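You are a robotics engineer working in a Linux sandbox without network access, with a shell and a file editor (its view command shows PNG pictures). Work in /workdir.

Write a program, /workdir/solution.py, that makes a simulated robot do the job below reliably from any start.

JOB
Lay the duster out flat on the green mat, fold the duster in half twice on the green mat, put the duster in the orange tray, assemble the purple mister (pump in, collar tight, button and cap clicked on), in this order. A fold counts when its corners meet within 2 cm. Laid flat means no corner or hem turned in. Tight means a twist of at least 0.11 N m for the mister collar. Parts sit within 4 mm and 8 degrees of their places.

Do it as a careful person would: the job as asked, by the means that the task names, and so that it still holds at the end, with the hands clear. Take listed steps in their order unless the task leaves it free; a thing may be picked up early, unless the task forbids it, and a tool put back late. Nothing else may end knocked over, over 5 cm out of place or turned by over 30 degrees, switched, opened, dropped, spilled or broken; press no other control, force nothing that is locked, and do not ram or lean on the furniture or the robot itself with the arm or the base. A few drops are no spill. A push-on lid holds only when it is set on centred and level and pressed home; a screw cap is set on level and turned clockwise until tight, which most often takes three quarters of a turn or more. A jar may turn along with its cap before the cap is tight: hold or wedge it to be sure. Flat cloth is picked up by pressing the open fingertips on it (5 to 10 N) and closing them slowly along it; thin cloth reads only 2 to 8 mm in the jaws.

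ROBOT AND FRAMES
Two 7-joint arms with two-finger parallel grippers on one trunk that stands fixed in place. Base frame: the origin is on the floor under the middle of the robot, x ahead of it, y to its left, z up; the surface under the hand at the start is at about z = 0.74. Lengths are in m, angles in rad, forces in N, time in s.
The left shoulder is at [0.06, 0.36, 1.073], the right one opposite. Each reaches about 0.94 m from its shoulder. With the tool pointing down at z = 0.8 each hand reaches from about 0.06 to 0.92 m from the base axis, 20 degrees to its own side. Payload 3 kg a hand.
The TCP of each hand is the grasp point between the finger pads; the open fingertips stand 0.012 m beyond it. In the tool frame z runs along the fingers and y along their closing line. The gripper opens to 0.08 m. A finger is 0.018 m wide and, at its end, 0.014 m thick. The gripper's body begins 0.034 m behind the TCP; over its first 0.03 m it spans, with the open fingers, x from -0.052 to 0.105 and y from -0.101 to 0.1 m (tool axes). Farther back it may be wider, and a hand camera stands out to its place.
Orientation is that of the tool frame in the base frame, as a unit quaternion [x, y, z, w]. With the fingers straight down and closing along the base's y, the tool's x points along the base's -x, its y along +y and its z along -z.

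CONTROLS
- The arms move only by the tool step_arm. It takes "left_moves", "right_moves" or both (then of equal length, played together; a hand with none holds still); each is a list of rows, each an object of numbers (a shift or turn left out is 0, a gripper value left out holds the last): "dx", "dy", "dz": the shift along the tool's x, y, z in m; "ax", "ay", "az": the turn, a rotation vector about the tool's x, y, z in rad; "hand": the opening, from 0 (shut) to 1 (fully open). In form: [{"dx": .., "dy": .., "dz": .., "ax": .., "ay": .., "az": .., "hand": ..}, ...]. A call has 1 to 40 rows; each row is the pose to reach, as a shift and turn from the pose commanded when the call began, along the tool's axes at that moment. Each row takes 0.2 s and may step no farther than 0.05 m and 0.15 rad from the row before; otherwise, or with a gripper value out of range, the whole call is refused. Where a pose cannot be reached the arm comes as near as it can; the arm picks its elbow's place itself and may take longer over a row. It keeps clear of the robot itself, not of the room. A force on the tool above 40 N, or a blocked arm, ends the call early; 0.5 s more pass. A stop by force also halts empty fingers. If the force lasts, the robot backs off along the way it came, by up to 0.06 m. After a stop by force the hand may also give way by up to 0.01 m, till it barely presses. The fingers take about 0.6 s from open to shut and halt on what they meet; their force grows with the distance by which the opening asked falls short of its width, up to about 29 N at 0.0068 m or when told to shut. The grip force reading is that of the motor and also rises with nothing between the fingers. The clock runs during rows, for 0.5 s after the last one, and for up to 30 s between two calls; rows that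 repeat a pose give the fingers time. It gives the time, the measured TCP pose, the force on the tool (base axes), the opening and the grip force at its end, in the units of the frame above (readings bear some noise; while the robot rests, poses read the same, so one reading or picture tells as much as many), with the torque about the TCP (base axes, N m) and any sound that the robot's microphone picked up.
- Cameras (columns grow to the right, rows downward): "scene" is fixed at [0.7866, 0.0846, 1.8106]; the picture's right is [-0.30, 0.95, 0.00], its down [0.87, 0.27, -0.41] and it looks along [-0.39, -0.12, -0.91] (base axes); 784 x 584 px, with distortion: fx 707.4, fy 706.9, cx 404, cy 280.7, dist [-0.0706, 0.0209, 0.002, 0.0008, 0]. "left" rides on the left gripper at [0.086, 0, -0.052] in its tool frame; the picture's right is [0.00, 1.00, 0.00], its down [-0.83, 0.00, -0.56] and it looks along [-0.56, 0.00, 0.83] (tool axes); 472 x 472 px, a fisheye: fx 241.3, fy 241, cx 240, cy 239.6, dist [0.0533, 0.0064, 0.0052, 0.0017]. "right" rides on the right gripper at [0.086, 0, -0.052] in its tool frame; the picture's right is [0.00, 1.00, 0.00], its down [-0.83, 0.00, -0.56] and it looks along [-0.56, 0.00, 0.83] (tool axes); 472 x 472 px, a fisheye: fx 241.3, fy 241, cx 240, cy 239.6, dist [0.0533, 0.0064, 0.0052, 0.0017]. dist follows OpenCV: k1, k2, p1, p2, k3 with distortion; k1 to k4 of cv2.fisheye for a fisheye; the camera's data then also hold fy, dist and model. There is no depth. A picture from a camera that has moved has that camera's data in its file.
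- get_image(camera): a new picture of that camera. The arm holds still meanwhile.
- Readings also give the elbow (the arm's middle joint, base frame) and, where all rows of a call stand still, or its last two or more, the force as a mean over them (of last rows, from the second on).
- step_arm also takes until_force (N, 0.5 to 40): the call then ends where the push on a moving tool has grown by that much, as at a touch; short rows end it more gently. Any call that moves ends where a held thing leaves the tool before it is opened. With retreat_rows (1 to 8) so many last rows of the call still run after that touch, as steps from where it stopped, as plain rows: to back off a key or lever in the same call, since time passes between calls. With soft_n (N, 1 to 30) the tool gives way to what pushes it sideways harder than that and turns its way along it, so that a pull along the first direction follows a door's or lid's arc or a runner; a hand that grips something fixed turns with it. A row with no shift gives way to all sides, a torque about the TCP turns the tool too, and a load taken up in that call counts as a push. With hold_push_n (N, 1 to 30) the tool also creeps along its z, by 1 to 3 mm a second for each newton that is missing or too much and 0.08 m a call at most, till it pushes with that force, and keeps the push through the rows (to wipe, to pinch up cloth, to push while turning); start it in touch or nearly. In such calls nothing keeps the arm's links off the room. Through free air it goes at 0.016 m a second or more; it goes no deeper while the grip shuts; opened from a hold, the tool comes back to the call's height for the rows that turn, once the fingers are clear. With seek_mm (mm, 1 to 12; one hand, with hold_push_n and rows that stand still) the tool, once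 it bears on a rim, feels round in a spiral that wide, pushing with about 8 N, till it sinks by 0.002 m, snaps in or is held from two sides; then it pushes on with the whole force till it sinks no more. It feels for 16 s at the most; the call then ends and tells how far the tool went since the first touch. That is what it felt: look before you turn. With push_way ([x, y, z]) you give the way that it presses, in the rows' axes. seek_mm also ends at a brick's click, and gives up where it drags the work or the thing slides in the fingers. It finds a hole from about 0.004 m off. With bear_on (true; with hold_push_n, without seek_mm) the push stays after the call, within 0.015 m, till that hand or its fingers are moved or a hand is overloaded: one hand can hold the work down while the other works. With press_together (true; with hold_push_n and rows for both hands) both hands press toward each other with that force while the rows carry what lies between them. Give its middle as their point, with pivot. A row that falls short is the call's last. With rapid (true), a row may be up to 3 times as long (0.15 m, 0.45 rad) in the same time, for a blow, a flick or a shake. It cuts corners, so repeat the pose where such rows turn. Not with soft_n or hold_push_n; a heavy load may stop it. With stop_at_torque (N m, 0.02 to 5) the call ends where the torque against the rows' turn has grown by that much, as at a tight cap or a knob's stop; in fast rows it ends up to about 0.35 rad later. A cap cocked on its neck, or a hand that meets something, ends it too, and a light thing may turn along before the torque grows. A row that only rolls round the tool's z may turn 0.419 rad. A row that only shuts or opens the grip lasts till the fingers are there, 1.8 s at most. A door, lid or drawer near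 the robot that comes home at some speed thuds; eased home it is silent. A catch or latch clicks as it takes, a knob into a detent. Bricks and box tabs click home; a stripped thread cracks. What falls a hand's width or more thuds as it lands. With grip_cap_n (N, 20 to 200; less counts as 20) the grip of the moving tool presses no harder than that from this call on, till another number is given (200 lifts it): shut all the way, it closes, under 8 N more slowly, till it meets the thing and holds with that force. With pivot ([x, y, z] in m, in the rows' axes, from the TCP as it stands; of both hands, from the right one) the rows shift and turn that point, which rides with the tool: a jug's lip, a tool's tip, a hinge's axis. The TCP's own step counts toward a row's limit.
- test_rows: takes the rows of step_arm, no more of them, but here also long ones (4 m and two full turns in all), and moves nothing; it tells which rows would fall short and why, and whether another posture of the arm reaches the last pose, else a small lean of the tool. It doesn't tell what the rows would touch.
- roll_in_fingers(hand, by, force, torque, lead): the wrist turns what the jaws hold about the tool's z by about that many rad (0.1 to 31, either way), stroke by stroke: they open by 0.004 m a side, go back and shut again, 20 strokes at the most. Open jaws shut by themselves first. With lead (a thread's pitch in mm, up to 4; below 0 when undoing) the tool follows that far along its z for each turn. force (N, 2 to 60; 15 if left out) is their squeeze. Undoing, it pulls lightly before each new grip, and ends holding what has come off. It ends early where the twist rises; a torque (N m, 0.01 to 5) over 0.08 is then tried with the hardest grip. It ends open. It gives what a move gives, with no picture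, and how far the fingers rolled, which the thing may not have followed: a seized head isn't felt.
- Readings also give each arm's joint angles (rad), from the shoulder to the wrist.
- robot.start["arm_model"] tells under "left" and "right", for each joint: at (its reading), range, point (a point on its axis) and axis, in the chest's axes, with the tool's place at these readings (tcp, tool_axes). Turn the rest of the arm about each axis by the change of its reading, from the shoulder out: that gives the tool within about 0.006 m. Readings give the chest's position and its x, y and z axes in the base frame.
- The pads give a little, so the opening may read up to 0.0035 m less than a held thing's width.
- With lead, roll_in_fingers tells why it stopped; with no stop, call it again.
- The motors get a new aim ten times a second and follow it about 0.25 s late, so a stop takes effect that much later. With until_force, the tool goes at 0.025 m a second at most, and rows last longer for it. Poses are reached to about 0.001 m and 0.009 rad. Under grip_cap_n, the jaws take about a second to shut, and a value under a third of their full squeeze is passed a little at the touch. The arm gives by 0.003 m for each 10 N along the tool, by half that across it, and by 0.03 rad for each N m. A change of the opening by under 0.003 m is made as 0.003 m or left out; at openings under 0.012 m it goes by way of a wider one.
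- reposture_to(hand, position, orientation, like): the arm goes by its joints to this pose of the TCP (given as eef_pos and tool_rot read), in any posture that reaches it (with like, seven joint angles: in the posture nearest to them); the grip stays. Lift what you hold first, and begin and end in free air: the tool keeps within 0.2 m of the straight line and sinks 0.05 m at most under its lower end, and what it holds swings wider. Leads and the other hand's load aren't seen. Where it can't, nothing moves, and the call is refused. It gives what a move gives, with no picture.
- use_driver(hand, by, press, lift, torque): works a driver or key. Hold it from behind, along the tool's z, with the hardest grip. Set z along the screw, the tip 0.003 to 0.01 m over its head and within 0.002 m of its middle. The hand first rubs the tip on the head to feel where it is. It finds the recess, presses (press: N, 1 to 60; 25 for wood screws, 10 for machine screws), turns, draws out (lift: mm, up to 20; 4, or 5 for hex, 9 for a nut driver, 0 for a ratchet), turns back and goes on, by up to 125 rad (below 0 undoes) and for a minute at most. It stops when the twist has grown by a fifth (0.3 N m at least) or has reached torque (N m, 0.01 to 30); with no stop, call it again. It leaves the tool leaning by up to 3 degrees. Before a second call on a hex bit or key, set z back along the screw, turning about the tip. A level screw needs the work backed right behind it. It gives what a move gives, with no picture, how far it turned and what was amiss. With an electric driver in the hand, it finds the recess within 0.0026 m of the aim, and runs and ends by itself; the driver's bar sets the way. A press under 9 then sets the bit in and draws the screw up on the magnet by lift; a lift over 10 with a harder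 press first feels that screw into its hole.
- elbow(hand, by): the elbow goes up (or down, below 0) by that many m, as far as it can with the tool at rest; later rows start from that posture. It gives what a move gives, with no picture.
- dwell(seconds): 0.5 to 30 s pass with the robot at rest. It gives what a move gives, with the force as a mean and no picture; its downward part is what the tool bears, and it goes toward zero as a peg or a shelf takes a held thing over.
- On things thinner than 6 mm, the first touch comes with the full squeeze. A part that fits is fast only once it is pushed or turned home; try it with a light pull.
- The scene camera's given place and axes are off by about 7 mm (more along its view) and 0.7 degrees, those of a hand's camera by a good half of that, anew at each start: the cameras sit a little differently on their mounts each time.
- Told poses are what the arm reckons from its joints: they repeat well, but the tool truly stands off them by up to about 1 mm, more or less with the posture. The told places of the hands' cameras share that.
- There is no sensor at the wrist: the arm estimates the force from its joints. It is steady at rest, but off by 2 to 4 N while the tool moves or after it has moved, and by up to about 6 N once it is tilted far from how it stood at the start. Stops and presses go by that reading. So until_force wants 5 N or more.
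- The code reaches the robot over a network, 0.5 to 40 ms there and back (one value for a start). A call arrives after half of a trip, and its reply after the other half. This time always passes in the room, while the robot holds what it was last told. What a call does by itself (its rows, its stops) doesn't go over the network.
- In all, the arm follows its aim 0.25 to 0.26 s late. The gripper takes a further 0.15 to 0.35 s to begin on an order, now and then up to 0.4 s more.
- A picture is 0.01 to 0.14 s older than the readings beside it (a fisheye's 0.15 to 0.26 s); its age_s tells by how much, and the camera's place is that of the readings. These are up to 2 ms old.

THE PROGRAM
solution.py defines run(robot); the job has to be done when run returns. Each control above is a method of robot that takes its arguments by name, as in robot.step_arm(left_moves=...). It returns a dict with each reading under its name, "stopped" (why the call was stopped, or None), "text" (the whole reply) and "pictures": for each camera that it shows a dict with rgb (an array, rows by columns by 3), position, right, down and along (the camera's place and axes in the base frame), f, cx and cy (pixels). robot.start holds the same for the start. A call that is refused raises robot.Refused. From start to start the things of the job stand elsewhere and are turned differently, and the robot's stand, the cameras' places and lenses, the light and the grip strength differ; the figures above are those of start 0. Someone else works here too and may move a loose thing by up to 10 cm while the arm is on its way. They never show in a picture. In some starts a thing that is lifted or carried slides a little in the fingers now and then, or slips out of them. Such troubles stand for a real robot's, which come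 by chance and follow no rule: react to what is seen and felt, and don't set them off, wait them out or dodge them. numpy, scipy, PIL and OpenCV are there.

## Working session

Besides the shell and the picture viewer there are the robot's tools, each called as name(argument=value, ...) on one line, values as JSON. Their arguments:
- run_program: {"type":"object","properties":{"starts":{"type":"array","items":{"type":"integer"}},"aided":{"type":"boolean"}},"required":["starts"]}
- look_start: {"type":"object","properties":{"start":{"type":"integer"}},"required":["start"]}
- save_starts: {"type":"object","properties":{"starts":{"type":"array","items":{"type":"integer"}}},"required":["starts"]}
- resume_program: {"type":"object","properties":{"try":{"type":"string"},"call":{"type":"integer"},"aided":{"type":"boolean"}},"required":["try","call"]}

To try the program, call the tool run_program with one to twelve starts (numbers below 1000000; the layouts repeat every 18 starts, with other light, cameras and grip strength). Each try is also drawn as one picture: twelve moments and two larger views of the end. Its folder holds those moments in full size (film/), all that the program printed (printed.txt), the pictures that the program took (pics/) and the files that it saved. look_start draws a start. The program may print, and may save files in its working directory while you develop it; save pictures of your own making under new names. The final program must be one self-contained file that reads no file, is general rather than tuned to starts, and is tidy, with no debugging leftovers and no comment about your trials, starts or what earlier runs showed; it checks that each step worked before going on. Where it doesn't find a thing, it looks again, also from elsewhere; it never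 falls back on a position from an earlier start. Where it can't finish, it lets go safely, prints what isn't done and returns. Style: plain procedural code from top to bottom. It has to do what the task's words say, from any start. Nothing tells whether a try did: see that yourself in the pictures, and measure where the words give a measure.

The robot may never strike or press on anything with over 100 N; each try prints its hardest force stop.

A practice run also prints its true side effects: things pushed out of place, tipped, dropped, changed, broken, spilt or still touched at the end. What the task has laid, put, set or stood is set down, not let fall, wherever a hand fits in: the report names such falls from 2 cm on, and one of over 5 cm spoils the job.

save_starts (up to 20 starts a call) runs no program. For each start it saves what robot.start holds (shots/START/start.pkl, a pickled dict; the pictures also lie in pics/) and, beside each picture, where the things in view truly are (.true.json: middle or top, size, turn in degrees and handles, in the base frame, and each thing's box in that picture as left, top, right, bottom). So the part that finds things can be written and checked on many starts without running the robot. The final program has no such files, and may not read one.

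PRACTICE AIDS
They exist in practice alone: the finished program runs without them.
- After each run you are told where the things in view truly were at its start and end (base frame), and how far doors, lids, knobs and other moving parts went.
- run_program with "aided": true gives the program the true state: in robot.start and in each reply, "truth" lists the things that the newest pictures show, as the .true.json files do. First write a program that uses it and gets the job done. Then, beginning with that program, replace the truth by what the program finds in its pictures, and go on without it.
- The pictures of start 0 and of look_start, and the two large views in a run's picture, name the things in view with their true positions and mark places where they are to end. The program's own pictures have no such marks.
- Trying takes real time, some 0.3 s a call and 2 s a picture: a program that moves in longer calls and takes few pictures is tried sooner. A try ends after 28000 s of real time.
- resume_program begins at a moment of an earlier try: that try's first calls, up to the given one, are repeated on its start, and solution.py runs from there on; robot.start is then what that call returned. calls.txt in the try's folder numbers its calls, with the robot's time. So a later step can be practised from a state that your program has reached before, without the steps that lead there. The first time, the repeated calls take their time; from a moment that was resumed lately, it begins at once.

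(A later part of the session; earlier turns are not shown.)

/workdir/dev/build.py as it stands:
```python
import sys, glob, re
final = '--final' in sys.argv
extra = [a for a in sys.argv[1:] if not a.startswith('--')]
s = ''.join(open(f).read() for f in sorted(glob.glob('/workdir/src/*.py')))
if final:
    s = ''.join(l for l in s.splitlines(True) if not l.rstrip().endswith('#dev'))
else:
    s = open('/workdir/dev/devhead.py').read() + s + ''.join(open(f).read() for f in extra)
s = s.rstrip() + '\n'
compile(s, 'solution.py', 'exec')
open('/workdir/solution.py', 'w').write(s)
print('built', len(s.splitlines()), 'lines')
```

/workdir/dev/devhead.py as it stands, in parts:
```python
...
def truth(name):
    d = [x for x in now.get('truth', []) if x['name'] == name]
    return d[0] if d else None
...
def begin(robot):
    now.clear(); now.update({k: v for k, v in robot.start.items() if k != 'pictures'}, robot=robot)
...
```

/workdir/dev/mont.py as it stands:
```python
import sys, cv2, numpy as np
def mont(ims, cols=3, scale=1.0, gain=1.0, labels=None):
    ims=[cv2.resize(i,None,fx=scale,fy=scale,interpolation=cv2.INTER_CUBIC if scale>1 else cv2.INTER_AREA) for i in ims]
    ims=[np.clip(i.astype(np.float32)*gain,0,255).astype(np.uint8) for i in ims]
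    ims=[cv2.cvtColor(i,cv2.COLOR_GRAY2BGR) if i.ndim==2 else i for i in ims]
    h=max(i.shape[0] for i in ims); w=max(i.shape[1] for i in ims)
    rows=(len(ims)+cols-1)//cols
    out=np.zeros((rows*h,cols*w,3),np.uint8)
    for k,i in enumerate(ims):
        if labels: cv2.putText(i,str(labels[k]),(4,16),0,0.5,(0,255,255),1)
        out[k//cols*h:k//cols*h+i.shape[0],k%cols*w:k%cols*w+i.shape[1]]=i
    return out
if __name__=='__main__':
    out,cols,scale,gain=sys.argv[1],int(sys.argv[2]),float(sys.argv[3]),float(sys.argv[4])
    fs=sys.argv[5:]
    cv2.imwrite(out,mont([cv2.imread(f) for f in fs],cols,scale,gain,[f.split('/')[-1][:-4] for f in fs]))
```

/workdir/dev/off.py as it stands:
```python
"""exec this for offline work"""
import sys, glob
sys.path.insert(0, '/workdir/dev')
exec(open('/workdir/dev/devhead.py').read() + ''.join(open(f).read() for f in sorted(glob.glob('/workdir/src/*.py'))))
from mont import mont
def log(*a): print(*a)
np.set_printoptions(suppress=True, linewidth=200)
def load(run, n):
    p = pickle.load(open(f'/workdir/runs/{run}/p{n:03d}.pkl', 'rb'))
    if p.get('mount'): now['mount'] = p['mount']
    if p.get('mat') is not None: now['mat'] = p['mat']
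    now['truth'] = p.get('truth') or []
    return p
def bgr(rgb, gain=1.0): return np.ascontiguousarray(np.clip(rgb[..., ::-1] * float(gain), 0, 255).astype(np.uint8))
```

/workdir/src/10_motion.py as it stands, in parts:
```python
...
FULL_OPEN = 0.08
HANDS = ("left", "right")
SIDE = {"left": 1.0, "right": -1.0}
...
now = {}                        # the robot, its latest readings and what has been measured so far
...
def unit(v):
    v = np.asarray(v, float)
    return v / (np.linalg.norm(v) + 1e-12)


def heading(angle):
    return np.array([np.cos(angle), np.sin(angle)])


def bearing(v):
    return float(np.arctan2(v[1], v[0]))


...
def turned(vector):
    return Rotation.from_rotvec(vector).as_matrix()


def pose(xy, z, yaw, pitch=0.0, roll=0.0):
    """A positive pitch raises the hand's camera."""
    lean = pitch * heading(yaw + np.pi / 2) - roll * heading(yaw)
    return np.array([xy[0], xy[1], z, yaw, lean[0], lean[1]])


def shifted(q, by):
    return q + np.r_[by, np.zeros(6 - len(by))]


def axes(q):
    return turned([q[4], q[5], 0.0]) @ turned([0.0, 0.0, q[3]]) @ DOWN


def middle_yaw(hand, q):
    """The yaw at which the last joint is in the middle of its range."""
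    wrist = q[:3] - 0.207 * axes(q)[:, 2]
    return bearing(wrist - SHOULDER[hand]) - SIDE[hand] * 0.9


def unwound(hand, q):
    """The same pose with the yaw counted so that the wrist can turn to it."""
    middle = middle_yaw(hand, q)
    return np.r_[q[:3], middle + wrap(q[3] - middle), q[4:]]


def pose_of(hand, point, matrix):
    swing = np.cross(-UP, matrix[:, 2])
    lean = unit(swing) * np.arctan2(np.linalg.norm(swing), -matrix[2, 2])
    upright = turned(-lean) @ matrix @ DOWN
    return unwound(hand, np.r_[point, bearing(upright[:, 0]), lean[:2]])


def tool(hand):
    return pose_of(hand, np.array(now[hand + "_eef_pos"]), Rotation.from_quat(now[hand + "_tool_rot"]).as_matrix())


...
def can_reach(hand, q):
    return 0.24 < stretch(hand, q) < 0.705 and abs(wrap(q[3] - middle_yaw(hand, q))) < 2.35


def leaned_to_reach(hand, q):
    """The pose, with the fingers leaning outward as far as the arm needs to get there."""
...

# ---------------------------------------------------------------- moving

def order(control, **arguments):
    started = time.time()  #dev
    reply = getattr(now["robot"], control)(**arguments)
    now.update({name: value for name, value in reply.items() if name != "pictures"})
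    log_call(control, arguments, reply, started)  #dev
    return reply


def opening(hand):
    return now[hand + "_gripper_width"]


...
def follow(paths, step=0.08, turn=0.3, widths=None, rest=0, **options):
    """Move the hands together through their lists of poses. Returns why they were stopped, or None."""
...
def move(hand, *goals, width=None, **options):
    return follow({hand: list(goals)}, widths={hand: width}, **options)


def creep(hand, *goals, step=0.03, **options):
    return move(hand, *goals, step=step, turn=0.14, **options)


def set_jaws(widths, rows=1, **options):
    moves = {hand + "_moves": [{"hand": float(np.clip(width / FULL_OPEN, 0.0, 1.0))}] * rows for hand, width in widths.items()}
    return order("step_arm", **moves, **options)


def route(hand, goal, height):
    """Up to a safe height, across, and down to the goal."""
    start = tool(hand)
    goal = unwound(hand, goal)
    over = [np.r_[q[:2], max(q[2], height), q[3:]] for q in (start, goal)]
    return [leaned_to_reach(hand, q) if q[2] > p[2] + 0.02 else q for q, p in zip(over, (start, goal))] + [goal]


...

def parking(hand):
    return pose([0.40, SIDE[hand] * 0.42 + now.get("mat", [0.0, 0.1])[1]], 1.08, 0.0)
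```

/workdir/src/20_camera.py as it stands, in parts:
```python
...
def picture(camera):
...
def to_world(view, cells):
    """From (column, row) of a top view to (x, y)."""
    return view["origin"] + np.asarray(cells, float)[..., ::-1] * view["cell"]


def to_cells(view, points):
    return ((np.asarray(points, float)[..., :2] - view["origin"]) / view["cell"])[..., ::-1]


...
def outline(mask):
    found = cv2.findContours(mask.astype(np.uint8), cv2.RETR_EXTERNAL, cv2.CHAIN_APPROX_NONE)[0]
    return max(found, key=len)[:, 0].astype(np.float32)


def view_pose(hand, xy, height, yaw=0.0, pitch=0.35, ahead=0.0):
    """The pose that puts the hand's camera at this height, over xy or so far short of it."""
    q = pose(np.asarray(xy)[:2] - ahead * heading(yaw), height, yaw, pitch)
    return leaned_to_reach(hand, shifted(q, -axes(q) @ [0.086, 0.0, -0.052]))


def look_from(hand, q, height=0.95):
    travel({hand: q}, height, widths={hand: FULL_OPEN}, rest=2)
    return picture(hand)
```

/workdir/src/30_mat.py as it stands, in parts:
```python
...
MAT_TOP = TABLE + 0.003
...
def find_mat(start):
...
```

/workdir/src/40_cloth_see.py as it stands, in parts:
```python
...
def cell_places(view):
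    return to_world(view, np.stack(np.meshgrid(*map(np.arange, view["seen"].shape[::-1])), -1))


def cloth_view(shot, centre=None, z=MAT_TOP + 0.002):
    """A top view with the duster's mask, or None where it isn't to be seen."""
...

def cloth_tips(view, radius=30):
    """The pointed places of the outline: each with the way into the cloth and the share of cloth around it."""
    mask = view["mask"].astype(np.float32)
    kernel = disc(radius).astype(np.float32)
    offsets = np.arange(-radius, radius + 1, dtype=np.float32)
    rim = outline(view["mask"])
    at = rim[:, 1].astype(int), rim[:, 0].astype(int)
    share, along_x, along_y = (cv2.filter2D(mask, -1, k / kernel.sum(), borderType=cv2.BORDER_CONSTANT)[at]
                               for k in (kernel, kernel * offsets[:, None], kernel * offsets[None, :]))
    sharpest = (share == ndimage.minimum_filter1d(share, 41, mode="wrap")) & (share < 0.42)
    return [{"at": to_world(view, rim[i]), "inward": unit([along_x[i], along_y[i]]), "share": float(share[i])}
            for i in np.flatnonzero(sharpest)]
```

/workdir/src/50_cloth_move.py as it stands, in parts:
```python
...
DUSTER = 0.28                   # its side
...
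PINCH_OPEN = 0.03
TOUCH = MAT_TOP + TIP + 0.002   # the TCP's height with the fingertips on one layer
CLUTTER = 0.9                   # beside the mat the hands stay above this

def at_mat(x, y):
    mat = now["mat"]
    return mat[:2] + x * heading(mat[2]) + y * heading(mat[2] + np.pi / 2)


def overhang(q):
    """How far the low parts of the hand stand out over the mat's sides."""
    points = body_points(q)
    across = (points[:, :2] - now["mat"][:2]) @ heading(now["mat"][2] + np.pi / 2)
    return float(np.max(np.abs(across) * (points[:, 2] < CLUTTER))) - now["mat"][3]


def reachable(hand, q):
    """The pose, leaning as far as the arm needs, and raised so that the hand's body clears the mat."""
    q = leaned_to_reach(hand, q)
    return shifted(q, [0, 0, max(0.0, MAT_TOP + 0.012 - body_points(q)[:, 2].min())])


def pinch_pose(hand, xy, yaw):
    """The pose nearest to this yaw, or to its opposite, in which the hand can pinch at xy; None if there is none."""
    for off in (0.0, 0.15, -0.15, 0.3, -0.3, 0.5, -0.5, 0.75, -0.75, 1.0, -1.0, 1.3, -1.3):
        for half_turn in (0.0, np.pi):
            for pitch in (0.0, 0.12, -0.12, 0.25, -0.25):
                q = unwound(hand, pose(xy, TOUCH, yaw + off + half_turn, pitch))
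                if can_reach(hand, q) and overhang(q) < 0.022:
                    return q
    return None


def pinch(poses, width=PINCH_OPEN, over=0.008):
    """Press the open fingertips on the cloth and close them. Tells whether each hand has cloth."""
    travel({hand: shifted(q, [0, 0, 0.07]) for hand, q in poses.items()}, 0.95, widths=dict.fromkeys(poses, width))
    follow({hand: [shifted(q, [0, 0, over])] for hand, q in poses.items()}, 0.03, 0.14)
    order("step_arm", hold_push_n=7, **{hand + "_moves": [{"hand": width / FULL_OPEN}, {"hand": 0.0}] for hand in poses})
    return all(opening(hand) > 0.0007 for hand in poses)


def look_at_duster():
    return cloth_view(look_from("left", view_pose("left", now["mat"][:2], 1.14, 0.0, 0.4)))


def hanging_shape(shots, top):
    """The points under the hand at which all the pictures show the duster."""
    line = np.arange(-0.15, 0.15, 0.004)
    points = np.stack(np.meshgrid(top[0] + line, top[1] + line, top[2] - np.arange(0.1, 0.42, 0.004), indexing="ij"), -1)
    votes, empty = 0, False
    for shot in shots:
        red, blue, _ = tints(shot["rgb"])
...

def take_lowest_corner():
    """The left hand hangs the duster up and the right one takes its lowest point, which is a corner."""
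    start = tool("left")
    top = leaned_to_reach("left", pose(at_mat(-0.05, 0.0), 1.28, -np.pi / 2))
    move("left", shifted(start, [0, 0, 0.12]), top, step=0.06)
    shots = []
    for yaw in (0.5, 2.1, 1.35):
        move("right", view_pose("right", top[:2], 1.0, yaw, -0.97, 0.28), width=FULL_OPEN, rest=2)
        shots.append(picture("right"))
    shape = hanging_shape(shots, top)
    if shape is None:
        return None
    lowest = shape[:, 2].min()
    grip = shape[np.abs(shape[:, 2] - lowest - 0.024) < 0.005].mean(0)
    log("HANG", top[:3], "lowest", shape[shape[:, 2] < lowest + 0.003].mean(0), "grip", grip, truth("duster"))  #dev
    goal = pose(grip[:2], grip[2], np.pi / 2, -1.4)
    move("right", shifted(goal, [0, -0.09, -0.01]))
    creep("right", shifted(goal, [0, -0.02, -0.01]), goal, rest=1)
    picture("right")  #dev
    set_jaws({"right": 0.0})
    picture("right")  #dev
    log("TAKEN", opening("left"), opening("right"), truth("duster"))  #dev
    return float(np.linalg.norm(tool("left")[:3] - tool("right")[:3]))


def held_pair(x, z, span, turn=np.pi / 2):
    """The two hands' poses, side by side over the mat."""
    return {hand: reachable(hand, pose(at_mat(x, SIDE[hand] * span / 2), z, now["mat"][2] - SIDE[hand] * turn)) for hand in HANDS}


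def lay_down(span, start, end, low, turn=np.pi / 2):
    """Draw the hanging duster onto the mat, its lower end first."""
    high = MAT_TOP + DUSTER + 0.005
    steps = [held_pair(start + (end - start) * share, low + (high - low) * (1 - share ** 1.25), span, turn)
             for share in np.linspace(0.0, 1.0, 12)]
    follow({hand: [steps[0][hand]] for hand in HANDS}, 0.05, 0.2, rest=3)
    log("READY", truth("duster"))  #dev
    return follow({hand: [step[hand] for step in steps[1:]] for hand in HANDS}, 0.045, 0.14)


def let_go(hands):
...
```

View /workdir/v/a.png

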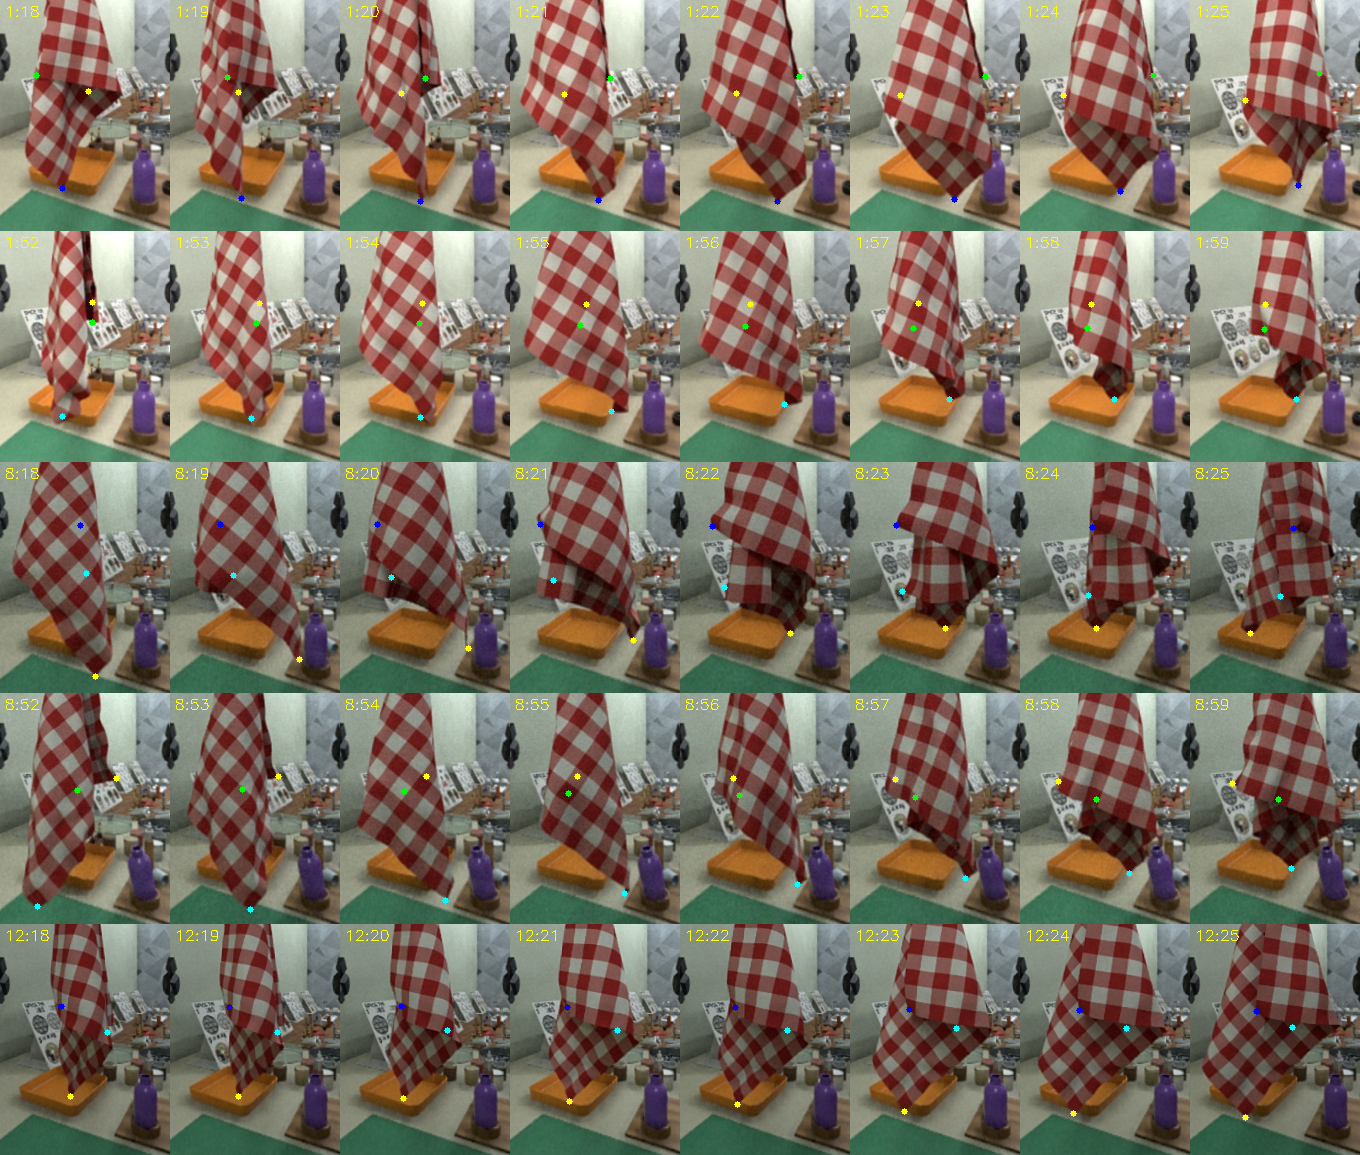

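```bash
cd /workdir && cat > dev/k1.py <<'E'
exec(open('/workdir/dev/off.py').read())
st=pickle.load(open('/workdir/shots/8/start.pkl','rb'))
M=st['arm_model']; chest=np.array(st['chest position']); CA=np.array(st['chest axes']).T
def rot(a,t):
    K=np.array([[0,-a[2],a[1]],[a[2],0,-a[0]],[-a[1],a[0],0]]); return np.eye(3)+np.sin(t)*K+(1-np.cos(t))*K@K
def fk(h,j):
    m=M[h]; R=CA.copy(); s=chest.copy(); P=[];A=[]
    for p,a,t in zip(np.array(m['point']),np.array(m['axis']),j-np.array(m['at'])):
        P.append(s+R@p); A.append(R@a); S=rot(unit(a),t); s=s+R@(p-S@p); R=R@S
    return np.array(P),np.array(A),s+R@m['tcp'],R@np.array(m['tool_axes']).T
def jac(P,A,p): return np.r_[np.cross(A,p-P).T,A.T]
def load_moves(run):
    out=[];f=open(f'/workdir/runs/{run}/moves.pkl','rb')
    while True:
        try: out.append(pickle.load(f))
        except EOFError: return out
if __name__=='__main__':
  print(M['right']['range'],M['right']['axis'])
  mv=load_moves('011_start8'); prev=st; D=[]
  for n,(c,a,r) in enumerate(mv):
    for h in HANDS:
        if h+'_moves' in a:
            j=np.array(prev[h+'_joint angles']); j0=j.copy(); P,A,p0,R0=fk(h,j)
            for row in a[h+'_moves']:
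                pt=p0+R0@[row.get(k,0) for k in('dx','dy','dz')]; Rt=R0@turned([row.get(k,0) for k in('ax','ay','az')])
                for it in range(12):
                    P,A,p,R=fk(h,j); e=np.r_[pt-p,Rotation.from_matrix(Rt@R.T).as_rotvec()]
                    J=jac(P,A,p); dj=J.T@np.linalg.solve(J@J.T+1e-5*np.eye(6),e); j+=dj*min(1,0.1/(np.abs(dj).max()+1e-9))
            ja=np.array(r[h+'_joint angles']); P,A,p,R=fk(h,ja)
            nul=np.linalg.svd(jac(P,A,p))[2][-1]; nul*=np.sign(nul[0])
            if n<135 and (len(a[h+'_moves'])>4 or 28<n<36): print(n,h[0],len(a[h+'_moves']),ja.round(2),'null err',round((ja-j)@nul,3),'moved',round(np.linalg.norm(ja-j0),2),'fk',round(np.linalg.norm(p-r[h+'_eef_pos']),4),np.round(r[h+'_elbow'],2))
    prev=r
E
python3 dev/k1.py | cut -c1-170
```

```text
[[-2.86234, 2.86234], [-1.72788, 1.72788], [-2.86234, 2.86234], [0.10472, 3.03687], [-2.86234, 2.86234], [-0.57596, 3.12414], [-3.64774, 2.07694]] [[0.0, 0.0, 1.0], [-0.0
0 l 8 [-0.08 -0.55 -0.37  2.55 -0.21  1.12 -0.3 ] null err -0.024 moved 1.3 fk 0.0005 [-0.04  0.38  1.38]
1 r 13 [ 0.56  0.28  0.46  2.21 -0.8   0.85 -1.  ] null err 0.007 moved 1.62 fk 0.0002 [ 0.17 -0.25  1.36]Traceback (most recent call last):
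  File "/workdir/dev/k1.py", line 23, in <module>
    j=np.array(prev[h+'_joint angles']); j0=j.copy(); P,A,p0,R0=fk(h,j)
               ~~~~^^^^^^^^^^^^^^^^^^^
KeyError: 'right_joint angles'
```

```bash
cd /workdir && sed -i 's/^    prev=r$/    prev={**prev,**r}/' dev/k1.py && python3 dev/k1.py | cut -c1-150 | sed 's/null err/ne/; s/moved/mv/' | awk 'NR>3' | head -50
```

```text
3 r 9 [ 0.51  0.3   0.44  1.71 -0.18  1.24 -0.4 ] ne 0.002 mv 1.07 fk 0.0003 [ 0.19 -0.25  1.35]
5 r 8 [ 0.58  0.79  0.27  1.44 -0.12  1.53  0.17] ne 0.001 mv 0.87 fk 0.0006 [ 0.28 -0.19  1.24]
7 r 8 [0.49 0.32 0.21 1.61 0.13 1.46 0.67] ne 0.003 mv 0.76 fk 0.0007 [ 0.21 -0.26  1.35]
9 r 7 [ 0.25 -0.65 -0.07  2.66 -0.04  1.13  0.21] ne 0.015 mv 1.59 fk 0.0005 [-0.06 -0.4   1.37]
10 l 13 [ 0.61  0.04  0.06  2.54 -0.86  0.57 -1.19] ne 0.003 mv 1.58 fk 0.0008 [0.13 0.3  1.39]
12 l 9 [ 0.59  0.05  0.05  2.02 -0.08  1.14 -0.72] ne -0.021 mv 1.19 fk 0.0006 [0.14 0.3  1.38]
14 l 8 [ 0.61  0.59 -0.07  1.76 -0.05  1.38 -0.13] ne 0.049 mv 0.89 fk 0.0012 [0.26 0.22 1.29]
16 l 8 [ 0.55  0.18 -0.15  1.79  0.14  1.45  0.36] ne -0.028 mv 0.69 fk 0.0003 [0.18 0.3  1.37]
19 l 5 [ 0.51  0.34 -0.16  1.61  0.19  1.58  0.32] ne -0.006 mv 0.28 fk 0.0004 [0.22 0.28 1.34]
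21 l 5 [ 0.63  0.42 -0.1   2.2   0.09  0.52  0.09] ne 0.046 mv 1.24 fk 0.0008 [0.23 0.25 1.33]
24 l 10 [ 0.61 -0.24 -0.06  1.81 -0.02  1.58  0.55] ne -0.085 mv 1.59 fk 0.0006 [0.06 0.36 1.4 ]
25 r 7 [ 0.92 -0.52 -0.15  2.75  0.32  0.35 -0.6 ] ne -0.029 mv 1.38 fk 0.0002 [ 0.02 -0.44  1.39]
30 l 4 [ 0.73 -0.26 -0.16  1.81 -0.04  1.59 -0.23] ne -0.012 mv 0.41 fk 0.0002 [0.07 0.37 1.4 ]
32 l 4 [ 0.76 -0.26 -0.19  1.81 -0.05  1.59 -0.61] ne -0.011 mv 0.39 fk 0.0004 [0.07 0.37 1.4 ]
34 l 4 [ 0.8  -0.26 -0.22  1.81 -0.06  1.59 -1.01] ne -0.012 mv 0.4 fk 0.0011 [0.07 0.37 1.4 ]
43 r 5 [ 2.62 -1.48 -1.66  2.46  0.39 -0.39 -1.9 ] ne 0.043 mv 0.4 fk 0.0008 [ 0.37 -0.45  1.09]
45 l 7 [ 0.66 -0.49 -0.34  2.2  -0.16  1.41 -1.19] ne 0.015 mv 1.14 fk 0.0003 [0.01 0.43 1.39]
45 r 7 [ 1.56 -0.19 -0.8   1.89 -0.14  1.39 -0.78] ne 0.059 mv 2.92 fk 0.0006 [ 0.12 -0.37  1.39]
48 r 7 [ 1.48  0.39 -0.84  1.13  0.28  1.74  0.72] ne 0.012 mv 1.86 fk 0.0004 [ 0.14 -0.2   1.34]
49 l 5 [ 0.53 -1.02 -0.52  2.94  0.06  0.78 -0.97] ne 0.011 mv 1.06 fk 0.0005 [-0.12  0.51  1.3 ]
66 l 5 [-0.03 -0.56 -0.41  2.55 -0.24  1.12 -0.28] ne 0.007 mv 1.17 fk 0.0006 [-0.04  0.39  1.38]
67 r 10 [ 1.28  0.7  -0.52  1.76  0.46  0.81 -0.46] ne -0.015 mv 1.96 fk 0.0009 [ 0.17 -0.13  1.27]
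70 r 8 [ 1.03 -0.89 -0.74  2.62 -0.57  1.31  0.68] ne -0.032 mv 1.84 fk 0.0002 [ 0.   -0.57  1.32]
71 l 10 [0.34 0.33 0.04 1.61 0.13 1.57 0.36] ne -0.029 mv 1.66 fk 0.0008 [0.23 0.3  1.34]
73 l 9 [ 0.34  0.26  0.07  2.48 -0.05  0.4  -1.25] ne 0.065 mv 2.18 fk 0.0009 [0.21 0.3  1.36]
76 l 10 [ 0.24 -0.26  0.25  1.81  0.06  1.58  0.48] ne -0.024 mv 2.37 fk 0.0012 [0.05 0.34 1.4 ]
77 r 7 [ 1.6  -0.77 -0.93  2.7  -0.82  0.48  0.2 ] ne 0.009 mv 1.17 fk 0.0003 [ 0.13 -0.54  1.34]
95 r 5 [ 2.61 -0.91 -1.73  2.41 -0.77 -0.32 -0.35] ne -0.022 mv 0.5 fk 0.0013 [ 0.32 -0.42  1.26]
97 l 7 [ 0.31 -0.4   0.04  2.15  0.01  1.39 -1.23] ne 0.0 mv 1.13 fk 0.0003 [0.01 0.37 1.4 ]
97 r 7 [ 2.49 -0.52 -1.41  1.72 -0.52  1.52 -0.44] ne 0.018 mv 2.05 fk 0.0005 [ 0.23 -0.38  1.35]
100 r 7 [ 1.62  0.48 -1.12  1.12  0.44  1.77  0.65] ne -0.367 mv 2.09 fk 0.0006 [ 0.13 -0.18  1.34]
101 l 5 [ 0.3  -0.93 -0.26  2.93  0.4   0.82 -1.22] ne 0.009 mv 1.08 fk 0.0003 [-0.13  0.44  1.33]
118 l 5 [-0.33 -0.51 -0.14  2.55 -0.07  1.1  -0.42] ne 0.022 mv 1.28 fk 0.0007 [-0.02  0.34  1.39]
119 r 10 [ 1.42  0.77 -0.7   1.74  0.62  0.87 -0.56] ne 0.048 mv 1.91 fk 0.0007 [ 0.15 -0.11  1.26]
122 r 8 [ 1.13 -0.97 -0.8   2.61 -0.65  1.37  0.74] ne -0.09 mv 2.13 fk 0.0004 [ 0.02 -0.59  1.3 ]
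123 l 10 [0.08 0.35 0.35 1.62 0.04 1.56 0.43] ne 0.026 mv 1.72 fk 0.0009 [0.24 0.32 1.34]
125 l 6 [ 0.14  0.18  0.37  2.63 -0.19  0.35  1.21] ne 0.031 mv 1.79 fk 0.0006 [0.19 0.31 1.37]
128 l 9 [ 0.16 -0.26  0.32  1.81  0.09  1.59  0.46] ne 0.032 mv 2.02 fk 0.0005 [0.05 0.34 1.4 ]
129 r 7 [ 1.71 -0.88 -1.02  2.68 -0.97  0.58  0.3 ] ne 0.016 mv 1.15 fk 0.0003 [ 0.16 -0.56  1.31]
```

```bash
cd /workdir && python3 - <<'E'
s=open('src/10_motion.py').read()
old=s[s.index("# ---------------------------------------------------------------- moving"):]
kin='''def arm_frames(hand, joints):
    """A point on each joint's axis, these axes, and the tool's place and axes."""
    model = now["arm_model"][hand]
    matrix, shift = np.array(now["chest axes"], float).T, np.array(now["chest position"], float)
    points, spins = np.array(model["point"]), np.array(model["axis"])
    steps = turned(spins * (joints - model["at"])[:, None])
    for i, step in enumerate(steps):
        point = points[i].copy()
        points[i], spins[i] = shift + matrix @ point, matrix @ spins[i]
        shift, matrix = shift + matrix @ (point - step @ point), matrix @ step
    return points, spins, shift + matrix @ model["tcp"], matrix @ np.array(model["tool_axes"]).T


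def posture(hand, q):
    """Joint angles for the pose, with the elbow up and no joint near its end; None if there are none."""
    low, high = np.array(now["arm_model"][hand]["range"]).T
    joints = np.array([0.5, 0.1, 0.0, 2.0, 0.0, 1.05, -0.4])
    start = pose_of(hand, *arm_frames(hand, joints)[2:])
    for share in np.r_[np.linspace(0.07, 1.0, 14), np.ones(26)]:
        aim = start + (unwound(hand, q) - start) * share
        points, spins, place, matrix = arm_frames(hand, joints)
        error = np.r_[aim[:3] - place, Rotation.from_matrix(axes(aim) @ matrix.T).as_rotvec()]
        jacobian = np.r_[np.cross(spins, place - points).T, spins.T]
        inverse = jacobian.T @ np.linalg.inv(jacobian @ jacobian.T + 2e-4 * np.eye(6))
        spare = np.linalg.svd(jacobian)[2][-1]
        pull = -0.5 * ((2 * joints - low - high) / (high - low)) ** 9 - 0.3 * joints * [0, 0, 1, 0, 0, 0, 0]
        change = inverse @ error + spare * (spare @ pull)
        joints = np.clip(joints + change / max(1.0, 2 * np.abs(change).max()), low + 0.04, high - 0.04)
    return joints if np.linalg.norm(error[:3]) < 0.002 and np.linalg.norm(error[3:]) < 0.01 else None


'''
s=s.replace(old,kin+old)
a=s.index("def route("); b=s.index("def parking(")
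s=s[:a]+'''def swing(hand, q):
    """Go to a pose through free air, and into a good posture for it."""
    joints = posture(hand, q)
    try:
        if joints is not None:
            return order("reposture_to", hand=hand, position=q[:3].tolist(), like=joints.tolist(),
                         orientation=Rotation.from_matrix(axes(q)).as_quat().tolist())["stopped"]
    except now["robot"].Refused as error:
        log("REFUSED", hand, q.round(3), joints.round(2), error)  #dev
        pass
    log("NO POSTURE", hand, q.round(3), joints)  #dev
    return move(hand, unwound(hand, q))


def raised(hand, q, height):
    return leaned_to_reach(hand, np.r_[q[:2], height, q[3:]]) if q[2] < height - 0.005 else q


def travel(goals, height=0.98, widths=None, **options):
    """Up to a safe height, across, and down to the goals."""
    low = {hand: [raised(hand, tool(hand), height)] for hand in goals if tool(hand)[2] < height - 0.005}
    stop = follow(low) if low else None
    for hand, goal in goals.items():
        stop = stop or swing(hand, raised(hand, goal, height))
    return stop or follow({hand: [unwound(hand, goal)] for hand, goal in goals.items()}, widths=widths, **options)


'''+s[b:]
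open('src/10_motion.py','w').write(s)
s=open('src/20_camera.py').read()
s=s.replace('''def look_from(hand, q, height=0.95):
    travel({hand: q}, height, widths={hand: FULL_OPEN}, rest=2)''','''def look_from(hand, q):
    travel({hand: q}, widths={hand: FULL_OPEN}, rest=1)''')
open('src/20_camera.py','w').write(s)
E
cat > dev/k2.py <<'E'
exec(open('/workdir/dev/off.py').read())
st=pickle.load(open('/workdir/shots/8/start.pkl','rb')); now.update({k:v for k,v in st.items() if k!='pictures'})
def show(n,h,q):
    t=time.time(); j=posture(h,q)
    if j is None: print(n,h,'NONE',q.round(2)); return
    P=arm_frames(h,j)[0]; print(n,h[0],j.round(2),'elb',P[3].round(2),'wr',P[5].round(2), round(time.time()-t,3))
E
cat > /tmp/t.py <<'E'
exec(open('/workdir/dev/k2.py').read())
for m in ([0.475,0.068],[0.525,0.218],[0.575,0.018],[0.675,0.168]):
    now['mat']=np.r_[m,0,0.195]; c=at_mat(-0.05,0); print(m)
    show('hang','left',leaned_to_reach('left',pose(c,1.36,-1.2)))
    for yaw in (0.6,1.35,2.1): show(f'view{yaw}','right',view_pose('right',c,1.15,yaw,-0.7,0.28))
    for yaw in (1.57,1.9):
      for p in (-1.3,): show(f'grasp{yaw}{p}','right',pose(c,1.0,yaw,p)); show(f'grasp{yaw}{p}','right',pose(c,1.15,yaw,p))
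E
python3 /tmp/t.py
```

```text
[0.475, 0.068]
hang l [ 0.67 -0.18  0.    1.52  0.    1.8  -0.53] elb [0.08 0.34 1.4 ] wr [0.36 0.12 1.57] 0.011
view0.6 r [ 1.   -0.87  0.05  2.8  -0.43  0.61  0.72] elb [-0.05 -0.52  1.34] wr [ 0.16 -0.19  1.28] 0.01
view1.35 r [ 0.51 -0.72 -0.    2.66  0.71  0.83 -1.23] elb [-0.07 -0.43  1.36] wr [ 0.27 -0.24  1.3 ] 0.01
view2.1 r [ 0.3  -0.03 -0.    1.94  0.68  1.46 -1.95] elb [ 0.13 -0.34  1.39] wr [ 0.5  -0.22  1.35] 0.01
grasp1.57-1.3 r [ 0.67  0.07  0.    2.43  1.97  0.96 -2.53] elb [ 0.14 -0.3   1.38] wr [ 0.37 -0.11  1.12] 0.01
grasp1.57-1.3 r [ 0.7  -0.21 -0.    2.38  1.74  0.85 -2.14] elb [ 0.07 -0.35  1.4 ] wr [ 0.35 -0.12  1.25] 0.01
grasp1.9-1.3 r [ 0.57  0.18  0.    2.29  1.59  1.21 -2.44] elb [ 0.17 -0.29  1.37] wr [ 0.43 -0.12  1.12] 0.01
grasp1.9-1.3 r [ 0.57 -0.08 -0.    2.25  1.47  1.22 -2.11] elb [ 0.11 -0.33  1.39] wr [ 0.41 -0.13  1.25] 0.009
[0.525, 0.218]
hang l [ 0.33 -0.27 -0.    1.61 -0.    1.8  -0.87] elb [0.06 0.36 1.4 ] wr [0.39 0.25 1.57] 0.009
view0.6 r [ 1.07 -0.31  0.02  2.37 -0.63  0.53  0.96] elb [ 0.05 -0.38  1.4 ] wr [ 0.22 -0.04  1.29] 0.01
view1.35 r [ 0.77 -0.29  0.    2.34  0.69  0.59 -1.06] elb [ 0.05 -0.37  1.4 ] wr [ 0.32 -0.1   1.3 ] 0.01
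view2.1 r [ 0.51  0.3   0.    1.53  0.71  1.39 -1.75] elb [ 0.21 -0.28  1.35] wr [ 0.55 -0.09  1.33] 0.01
grasp1.57-1.3 r [ 0.83  0.41  0.01  1.94  2.02  0.79 -2.42] elb [ 0.2  -0.21  1.33] wr [0.42 0.04 1.12] 0.01
grasp1.57-1.3 r [ 0.85  0.2   0.    1.9   1.78  0.7  -2.07] elb [ 0.15 -0.25  1.37] wr [0.4  0.03 1.25] 0.01
grasp1.9-1.3 r [ 0.74  0.5   0.01  1.82  1.65  1.08 -2.28] elb [ 0.22 -0.21  1.31] wr [0.47 0.02 1.11] 0.009
grasp1.9-1.3 r [ 0.75  0.29  0.    1.78  1.52  1.08 -2.  ] elb [ 0.18 -0.24  1.35] wr [0.46 0.01 1.24] 0.01
[0.575, 0.018]
hang l [ 0.63  0.19  0.    1.07  0.    1.84 -0.57] elb [0.17 0.28 1.37] wr [0.45 0.07 1.56] 0.009
view0.6 r [ 0.7  -0.78  0.03  2.78 -0.15  0.44  0.23] elb [-0.07 -0.46  1.36] wr [ 0.22 -0.21  1.27] 0.01
view1.35 r [ 0.28 -0.46 -0.01  2.43  0.77  0.95 -1.47] elb [-0.   -0.38  1.39] wr [ 0.37 -0.28  1.32] 0.009
view2.1 r [ 0.17  0.24  0.    1.57  0.65  1.61 -2.  ] elb [ 0.21 -0.33  1.36] wr [ 0.6  -0.27  1.35] 0.009
grasp1.57-1.3 r [ 0.45  0.21  0.    2.25  1.75  1.08 -2.44] elb [ 0.19 -0.3   1.37] wr [ 0.47 -0.16  1.12] 0.009
grasp1.57-1.3 r [ 0.46 -0.05 -0.    2.2   1.59  1.05 -2.1 ] elb [ 0.12 -0.33  1.39] wr [ 0.45 -0.17  1.25] 0.01
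grasp1.9-1.3 r [ 0.38  0.34  0.    2.07  1.42  1.34 -2.38] elb [ 0.23 -0.29  1.34] wr [ 0.53 -0.17  1.12] 0.01
grasp1.9-1.3 r [ 0.37  0.11  0.    2.01  1.36  1.4  -2.1 ] elb [ 0.17 -0.32  1.38] wr [ 0.51 -0.18  1.25] 0.01
[0.675, 0.168]
hang l [ 0.33  0.21 -0.    1.06  0.    1.77 -0.87] elb [0.2  0.31 1.37] wr [0.52 0.2  1.56] 0.01
view0.6 r [ 0.79 -0.18  0.    2.28 -0.35  0.37  0.48] elb [ 0.08 -0.34  1.4 ] wr [ 0.34 -0.08  1.27] 0.01
view1.35 r [ 0.5  -0.    0.    1.99  0.74  0.8  -1.29] elb [ 0.13 -0.32  1.39] wr [ 0.47 -0.14  1.31] 0.01
view2.1 r [ 0.34  0.65  0.    1.02  0.72  1.46 -1.83] elb [ 0.3  -0.27  1.28] wr [ 0.67 -0.14  1.32] 0.01
grasp1.57-1.3 r [ 0.6   0.62  0.01  1.63  1.74  0.93 -2.22] elb [ 0.27 -0.22  1.28] wr [ 0.55 -0.02  1.11] 0.009
grasp1.57-1.3 r [ 0.61  0.43  0.    1.59  1.57  0.91 -1.93] elb [ 0.23 -0.24  1.33] wr [ 0.54 -0.02  1.24] 0.009
grasp1.9-1.3 r [ 0.53  0.76  0.    1.4   1.45  1.25 -2.11] elb [ 0.3  -0.22  1.24] wr [ 0.61 -0.03  1.1 ] 0.009
grasp1.9-1.3 r [ 0.53  0.59  0.    1.33  1.38  1.3  -1.88] elb [ 0.27 -0.24  1.29] wr [ 0.61 -0.04  1.23] 0.01
```

```bash
cd /workdir && python3 - <<'E'
s=open('src/40_cloth_see.py').read()
s=s[:s.index('def cloth_tips')]+'''def hem_ends(view):
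    """Both ends of each straight run of the outline: the tip, the way back along the run, the way into the cloth."""
    rim = outline(view["mask"])
    bends = sorted(int(np.argmin(np.abs(rim - point).sum(1))) for point in cv2.approxPolyDP(rim, 5, True)[:, 0])
    rim = to_world(view, rim)
    ends = []
    for first, last in zip(bends, bends[1:] + [bends[0] + len(rim)]):
        length = np.linalg.norm(rim[last % len(rim)] - rim[first])
        if length < 0.05:
            continue
        for end, way in ((first, 1), (last, -1)):
            run = rim[(end + way * np.arange(10, min(75, last - first - 6))) % len(rim)]
            along = np.linalg.svd(run - run.mean(0), full_matrices=False)[2][0]
            along *= np.sign(along @ (run[-1] - run[0]))
            inward = way * np.array([along[1], -along[0]]) * np.sign(cv2.contourArea(rim.astype(np.float32), True)) * -1
            near = rim[(end + np.arange(-30, 30)) % len(rim)] - run.mean(0)
            near = near[np.abs(near @ inward) < 0.007]
            past = rim[(end - way * np.arange(12, 26)) % len(rim)].mean(0) - rim[end % len(rim)]
            ends.append({"at": run.mean(0) + along * (near @ along).min(), "along": along, "inward": inward, "length": length,
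                         "angle": np.arctan2(past @ inward, past @ along) % (2 * np.pi)})
    return ends


def cloth_box(view):
    """The corners of the smallest rectangle round the duster, and how far the duster falls short of each."""
    rim = to_world(view, outline(view["mask"]))
    corners = cv2.boxPoints(cv2.minAreaRect((1000 * rim).astype(np.float32))) / 1000
    return corners, np.linalg.norm(corners[:, None] - rim, axis=2).min(1)


'''
open('src/40_cloth_see.py','w').write(s)
s=open('src/50_cloth_move.py').read()
a=s.index('def pinch(poses'); b=s.index('def look_at_duster')
s=s[:a]+'''def pinch(poses, width=PINCH_OPEN, over=0.008):
    """Press the open fingertips on the cloth and close them. Tells whether each hand has cloth."""
    if travel({hand: shifted(q, [0, 0, 0.06]) for hand, q in poses.items()}, widths=dict.fromkeys(poses, width)):
        return False
    follow({hand: [shifted(q, [0, 0, over])] for hand, q in poses.items()}, 0.03, 0.14)
    order("step_arm", hold_push_n=7, **{hand + "_moves": [{"hand": width / FULL_OPEN}, {"hand": 0.0}] for hand in poses})
    return holding(poses)


def holding(hands):
    return all(0.0007 < opening(hand) < 0.02 for hand in hands)


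def by_tip(end, along=0.031, inward=0.011):
    return end["at"] + along * end["along"] + inward * end["inward"]


'''+s[b:]
s=s.replace('''    for off in (0.0, 0.15, -0.15, 0.3, -0.3, 0.5, -0.5, 0.75, -0.75, 1.0, -1.0, 1.3, -1.3):
        for half_turn in (0.0, np.pi):
            for pitch in (0.0, 0.12, -0.12, 0.25, -0.25):
                q = unwound(hand, pose(xy, TOUCH, yaw + off + half_turn, pitch))
                if can_reach(hand, q) and overhang(q) < 0.022:
                    return q''','''    for off in (0.0, 0.15, -0.15, 0.3, -0.3, 0.5, -0.5, 0.75, -0.75, 1.0, -1.0, 1.3, -1.3):
        for pitch in (0.0, 0.12, -0.12, 0.25, -0.25, 0.4):
            poses = [unwound(hand, pose(xy, TOUCH, yaw + off + half_turn, pitch)) for half_turn in (0.0, np.pi)]
            for q in sorted(poses, key=lambda q: abs(q[3] - middle_yaw(hand, q))):
                if can_reach(hand, q) and overhang(q) < 0.018:
                    return q''')
s=s.replace('''    return float(np.max(np.abs(across) * (points[:, 2] < CLUTTER))) - now["mat"][3]''',
'''    return float(np.max(np.abs(across) * (points[:, 2] < np.where(across > 0, *CLUTTER)))) - now["mat"][3]''')
s=s.replace("CLUTTER = 0.9                   # beside the mat the hands stay above this","CLUTTER = (0.812, 0.9)          # left and right of the mat the hands stay above these heights")
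a=s.index('def take_lowest_corner')
s=s[:a]+'''def take_lowest_corner():
    """The left hand hangs the duster up and the right one takes its lowest point, which is a corner."""
    top = leaned_to_reach("left", pose(at_mat(-0.05, 0.0), 1.36, -1.2))
    move("left", shifted(tool("left"), [0, 0, 0.12]), top, step=0.06)
    shots = []
    for yaw in (0.6, 2.1, 1.35):
        swing("right", view_pose("right", top[:2], 1.13, yaw, -0.75, 0.28))
        set_jaws({"right": FULL_OPEN})
        shots.append(picture("right"))
    shape = hanging_shape(shots, top)
    if shape is None:
        return False
    lowest = shape[:, 2].min()
    grip = shape[np.abs(shape[:, 2] - lowest - 0.022) < 0.005].mean(0)
    log("HANG", top[:3], "lowest", shape[shape[:, 2] < lowest + 0.003].mean(0), "grip", grip, truth("duster"))  #dev
    goal = pose(grip[:2], grip[2], 1.7, -1.3)
    swing("right", shifted(goal, np.r_[-0.11 * heading(1.7), -0.01]))
    creep("right", shifted(goal, np.r_[-0.02 * heading(1.7), -0.01]), goal, rest=1)
    picture("right")  #dev
    set_jaws({"right": 0.0})
    log("TAKEN", opening("left"), opening("right"), truth("duster"))  #dev
    return holding(HANDS)


def held_pair(x, y, z, span):
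    """The two hands' poses, side by side over the mat."""
    return {hand: reachable(hand, pose(at_mat(x, y + SIDE[hand] * span / 2), z, now["mat"][2] - SIDE[hand] * np.pi / 2,
                                       0.15 * (hand == "left"))) for hand in HANDS}


def move_pair(steps, *limits, **options):
    return follow({hand: [unwound(hand, step[hand]) for step in steps] for hand in HANDS}, *limits, **options)


def lay_down(start, end, y, low, span, length=DUSTER):
    """Draw the hanging duster onto the mat, its lower end first."""
    high = MAT_TOP + length + 0.005
    steps = [held_pair(start + (end - start) * share, y, low + (high - low) * (1 - share ** 1.25), span)
             for share in np.linspace(0.0, 1.0, 12)]
    move_pair([held_pair(0.5 * start, y, 1.1, span), held_pair(start, y, 1.07, span), steps[0]], 0.05, 0.2, rest=3)
    log("READY", truth("duster"))  #dev
    return move_pair(steps[1:], 0.045, 0.14)


def let_go(hands, width=0.04):
    set_jaws(dict.fromkeys(hands, width))
    follow({hand: [leaned_to_reach(hand, shifted(tool(hand), [0, 0, 0.1]))] for hand in hands}, 0.04, 0.14)


def lift(hands, by=0.08):
    return follow({hand: [leaned_to_reach(hand, shifted(tool(hand), [0, 0, by]))] for hand in hands}, 0.04, 0.14)


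'''
open('src/50_cloth_move.py','w').write(s)
E
cat > dev/e10.py <<'E'
def fmt(ends): return [(e['at'].round(3).tolist(), round(bearing(e['along']),2), round(e['length'],3), round(e['angle'],2)) for e in ends]

def open_out(v, attempt):
    dist=ndimage.distance_transform_edt(v['mask'])*v['cell']
    ring=cell_places(v)[np.abs(dist-0.022)<0.001]
    c=cell_places(v)[v['mask']].mean(0)
    xy=ring[np.argmax((ring-c)@heading([2.2,1.0,3.3,0.2][attempt%4]))]
    q=pinch_pose('left',xy,bearing(c-xy))
    if not pinch({'left':q},over=0.015):
        log('MISS P'); let_go(['left']); return
    if not take_lowest_corner():
        log('MISS C'); travel({'right':parking('right')})
        move('left',pose(at_mat(0,0),1.15,-1.0),pose(at_mat(-0.05,0),0.82,-1.0)); let_go(['left']); return
    span=np.clip(np.linalg.norm(tool('left')[:3]-tool('right')[:3]),0.22,0.3)
    move_pair([held_pair(-0.02,span/2-0.1,1.15,span)],0.05,0.2)
    lay_down(0.14,-0.15,span/2-0.1,0.8,span,0.26)
    let_go(['left'])
    v=cloth_view(look_from('left',view_pose('left',at_mat(0.0,0.09),1.14,-0.3,0.4)))
    ends=[e for e in hem_ends(v) if e['length']>0.07 and e['angle']<2.4]
    far=max(e['at'][0] for e in ends)
    e=max((e for e in ends if e['at'][0]>far-0.012),key=lambda e:e['length'])
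    log('APEX',now['npic'],fmt([e]),np.linalg.norm(e['at']-tool('right')[:2]),truth('duster'))
    q=pinch_pose('left',by_tip(e),bearing(e['along'])+np.pi/2)
    ok=pinch({'left':q}); log('D',ok,opening('left'),q)
    lift(HANDS,0.1)
    lay_down(-0.19,0.12,0.03,0.775,0.23)
    let_go(HANDS)

def near_corners(v):
    ends=[e for e in hem_ends(v) if abs(e['angle']-np.pi/2)<0.4 and e['along'][0]>0.7]
    pairs=[(l,r) for l in ends for r in ends if l['inward'][1]<0<r['inward'][1] and l['at'][1]>r['at'][1] and abs(np.linalg.norm(l['at']-r['at'])-DUSTER)<0.04]
    return dict(zip(HANDS,pairs[0])) if pairs else None

def run(robot):
    begin(robot)
    find_mat(robot.start)
    passes=0
    for attempt in range(6):
        travel({'right':parking('right')})
        v=look_at_duster()
        box,short=cloth_box(v)
        log('LOOK',now['npic'],'call',now['calls'],v['mask'].sum(),np.linalg.norm(box-np.roll(box,1,0),axis=1),short,truth('duster'))
        pair=near_corners(v)
        if pair and passes<2:
            passes+=1
            log('PAIR',fmt(pair.values()))
            qs={h:pinch_pose(h,by_tip(e),bearing(e['along'])+np.pi/2) for h,e in pair.items()}
            ok=pinch(qs); log('PINCH2',ok,opening('left'),opening('right'),qs,truth('duster'))
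            lift(HANDS,0.1)
            lay_down(0.16,-0.15,0.035,0.762,DUSTER-0.024)
            log('LOW',truth('duster'))
            let_go(HANDS)
        elif pair: break
        else: open_out(v,attempt)
E
python3 dev/build.py dev/e10.py && cat > /tmp/t.py <<'E'
exec(open('/workdir/dev/off.py').read()); exec(open('/workdir/dev/e10.py').read())
for k in (0,4,6,15):
    v=cloth_view(load(f'010_start{k}',15)); E=hem_ends(v)
    print(k,fmt([e for e in E if e['at'][0]<now['mat'][0]+0.05]),[bool(v['mask'][tuple(to_cells(v,by_tip(e)).astype(int)[::-1])]) for e in E],truth('duster')['own_corners'])
E
python3 /tmp/t.py
```

```text
built 754 lines
0 [([0.498, 0.063], -0.58, np.float64(0.106), np.float64(1.75)), ([0.562, 0.028], -0.75, np.float64(0.118), np.float64(3.31)), ([0.495, 0.105], 0.78, np.float64(0.177), np.float64(2.02))] [True, True, True, True, True, True, True, True, True, True, True, True] [[0.689, -0.103, 0.788], [0.501, 0.104, 0.746], [0.635, 0.245, 0.744], [0.504, 0.063, 0.746]]
4 [([0.487, 0.214], -0.97, np.float64(0.066), np.float64(1.77)), ([0.531, 0.151], 2.17, np.float64(0.066), np.float64(4.1)), ([0.514, 0.125], -0.51, np.float64(0.065), np.float64(1.77)), ([0.558, 0.108], -0.83, np.float64(0.14), np.float64(3.48)), ([0.488, 0.214], 0.63, np.float64(0.161), np.float64(1.66))] [True, True, True, True, True, True, True, True, True, True, True, True, True, True] [[0.679, -0.016, 0.747], [0.492, 0.214, 0.746], [0.667, 0.37, 0.762], [0.518, 0.127, 0.744]]
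6 [([0.446, 0.127], -0.81, np.float64(0.149), np.float64(1.98)), ([0.451, 0.14], 0.71, np.float64(0.139), np.float64(3.0)), ([0.498, 0.188], -2.27, np.float64(0.051), np.float64(2.93)), ([0.446, 0.128], 0.84, np.float64(0.051), np.float64(1.72))] [True, True, True, True, True, True, True, True, True, True, True, True] [[0.618, -0.097, 0.752], [0.558, 0.118, 0.753], [0.557, 0.207, 0.745], [0.455, 0.129, 0.751]]
15 [([0.57, -0.001], -0.56, np.float64(0.179), np.float64(1.8)), ([0.617, 0.084], 0.96, np.float64(0.134), np.float64(3.2)), ([0.572, 0.03], 0.89, np.float64(0.101), np.float64(2.36))] [True, True, True, True, True, True, True, True, True, True, True, True] [[0.734, -0.154, 0.748], [0.578, 0.029, 0.748], [0.703, 0.217, 0.769], [0.575, -0.001, 0.744]]
```

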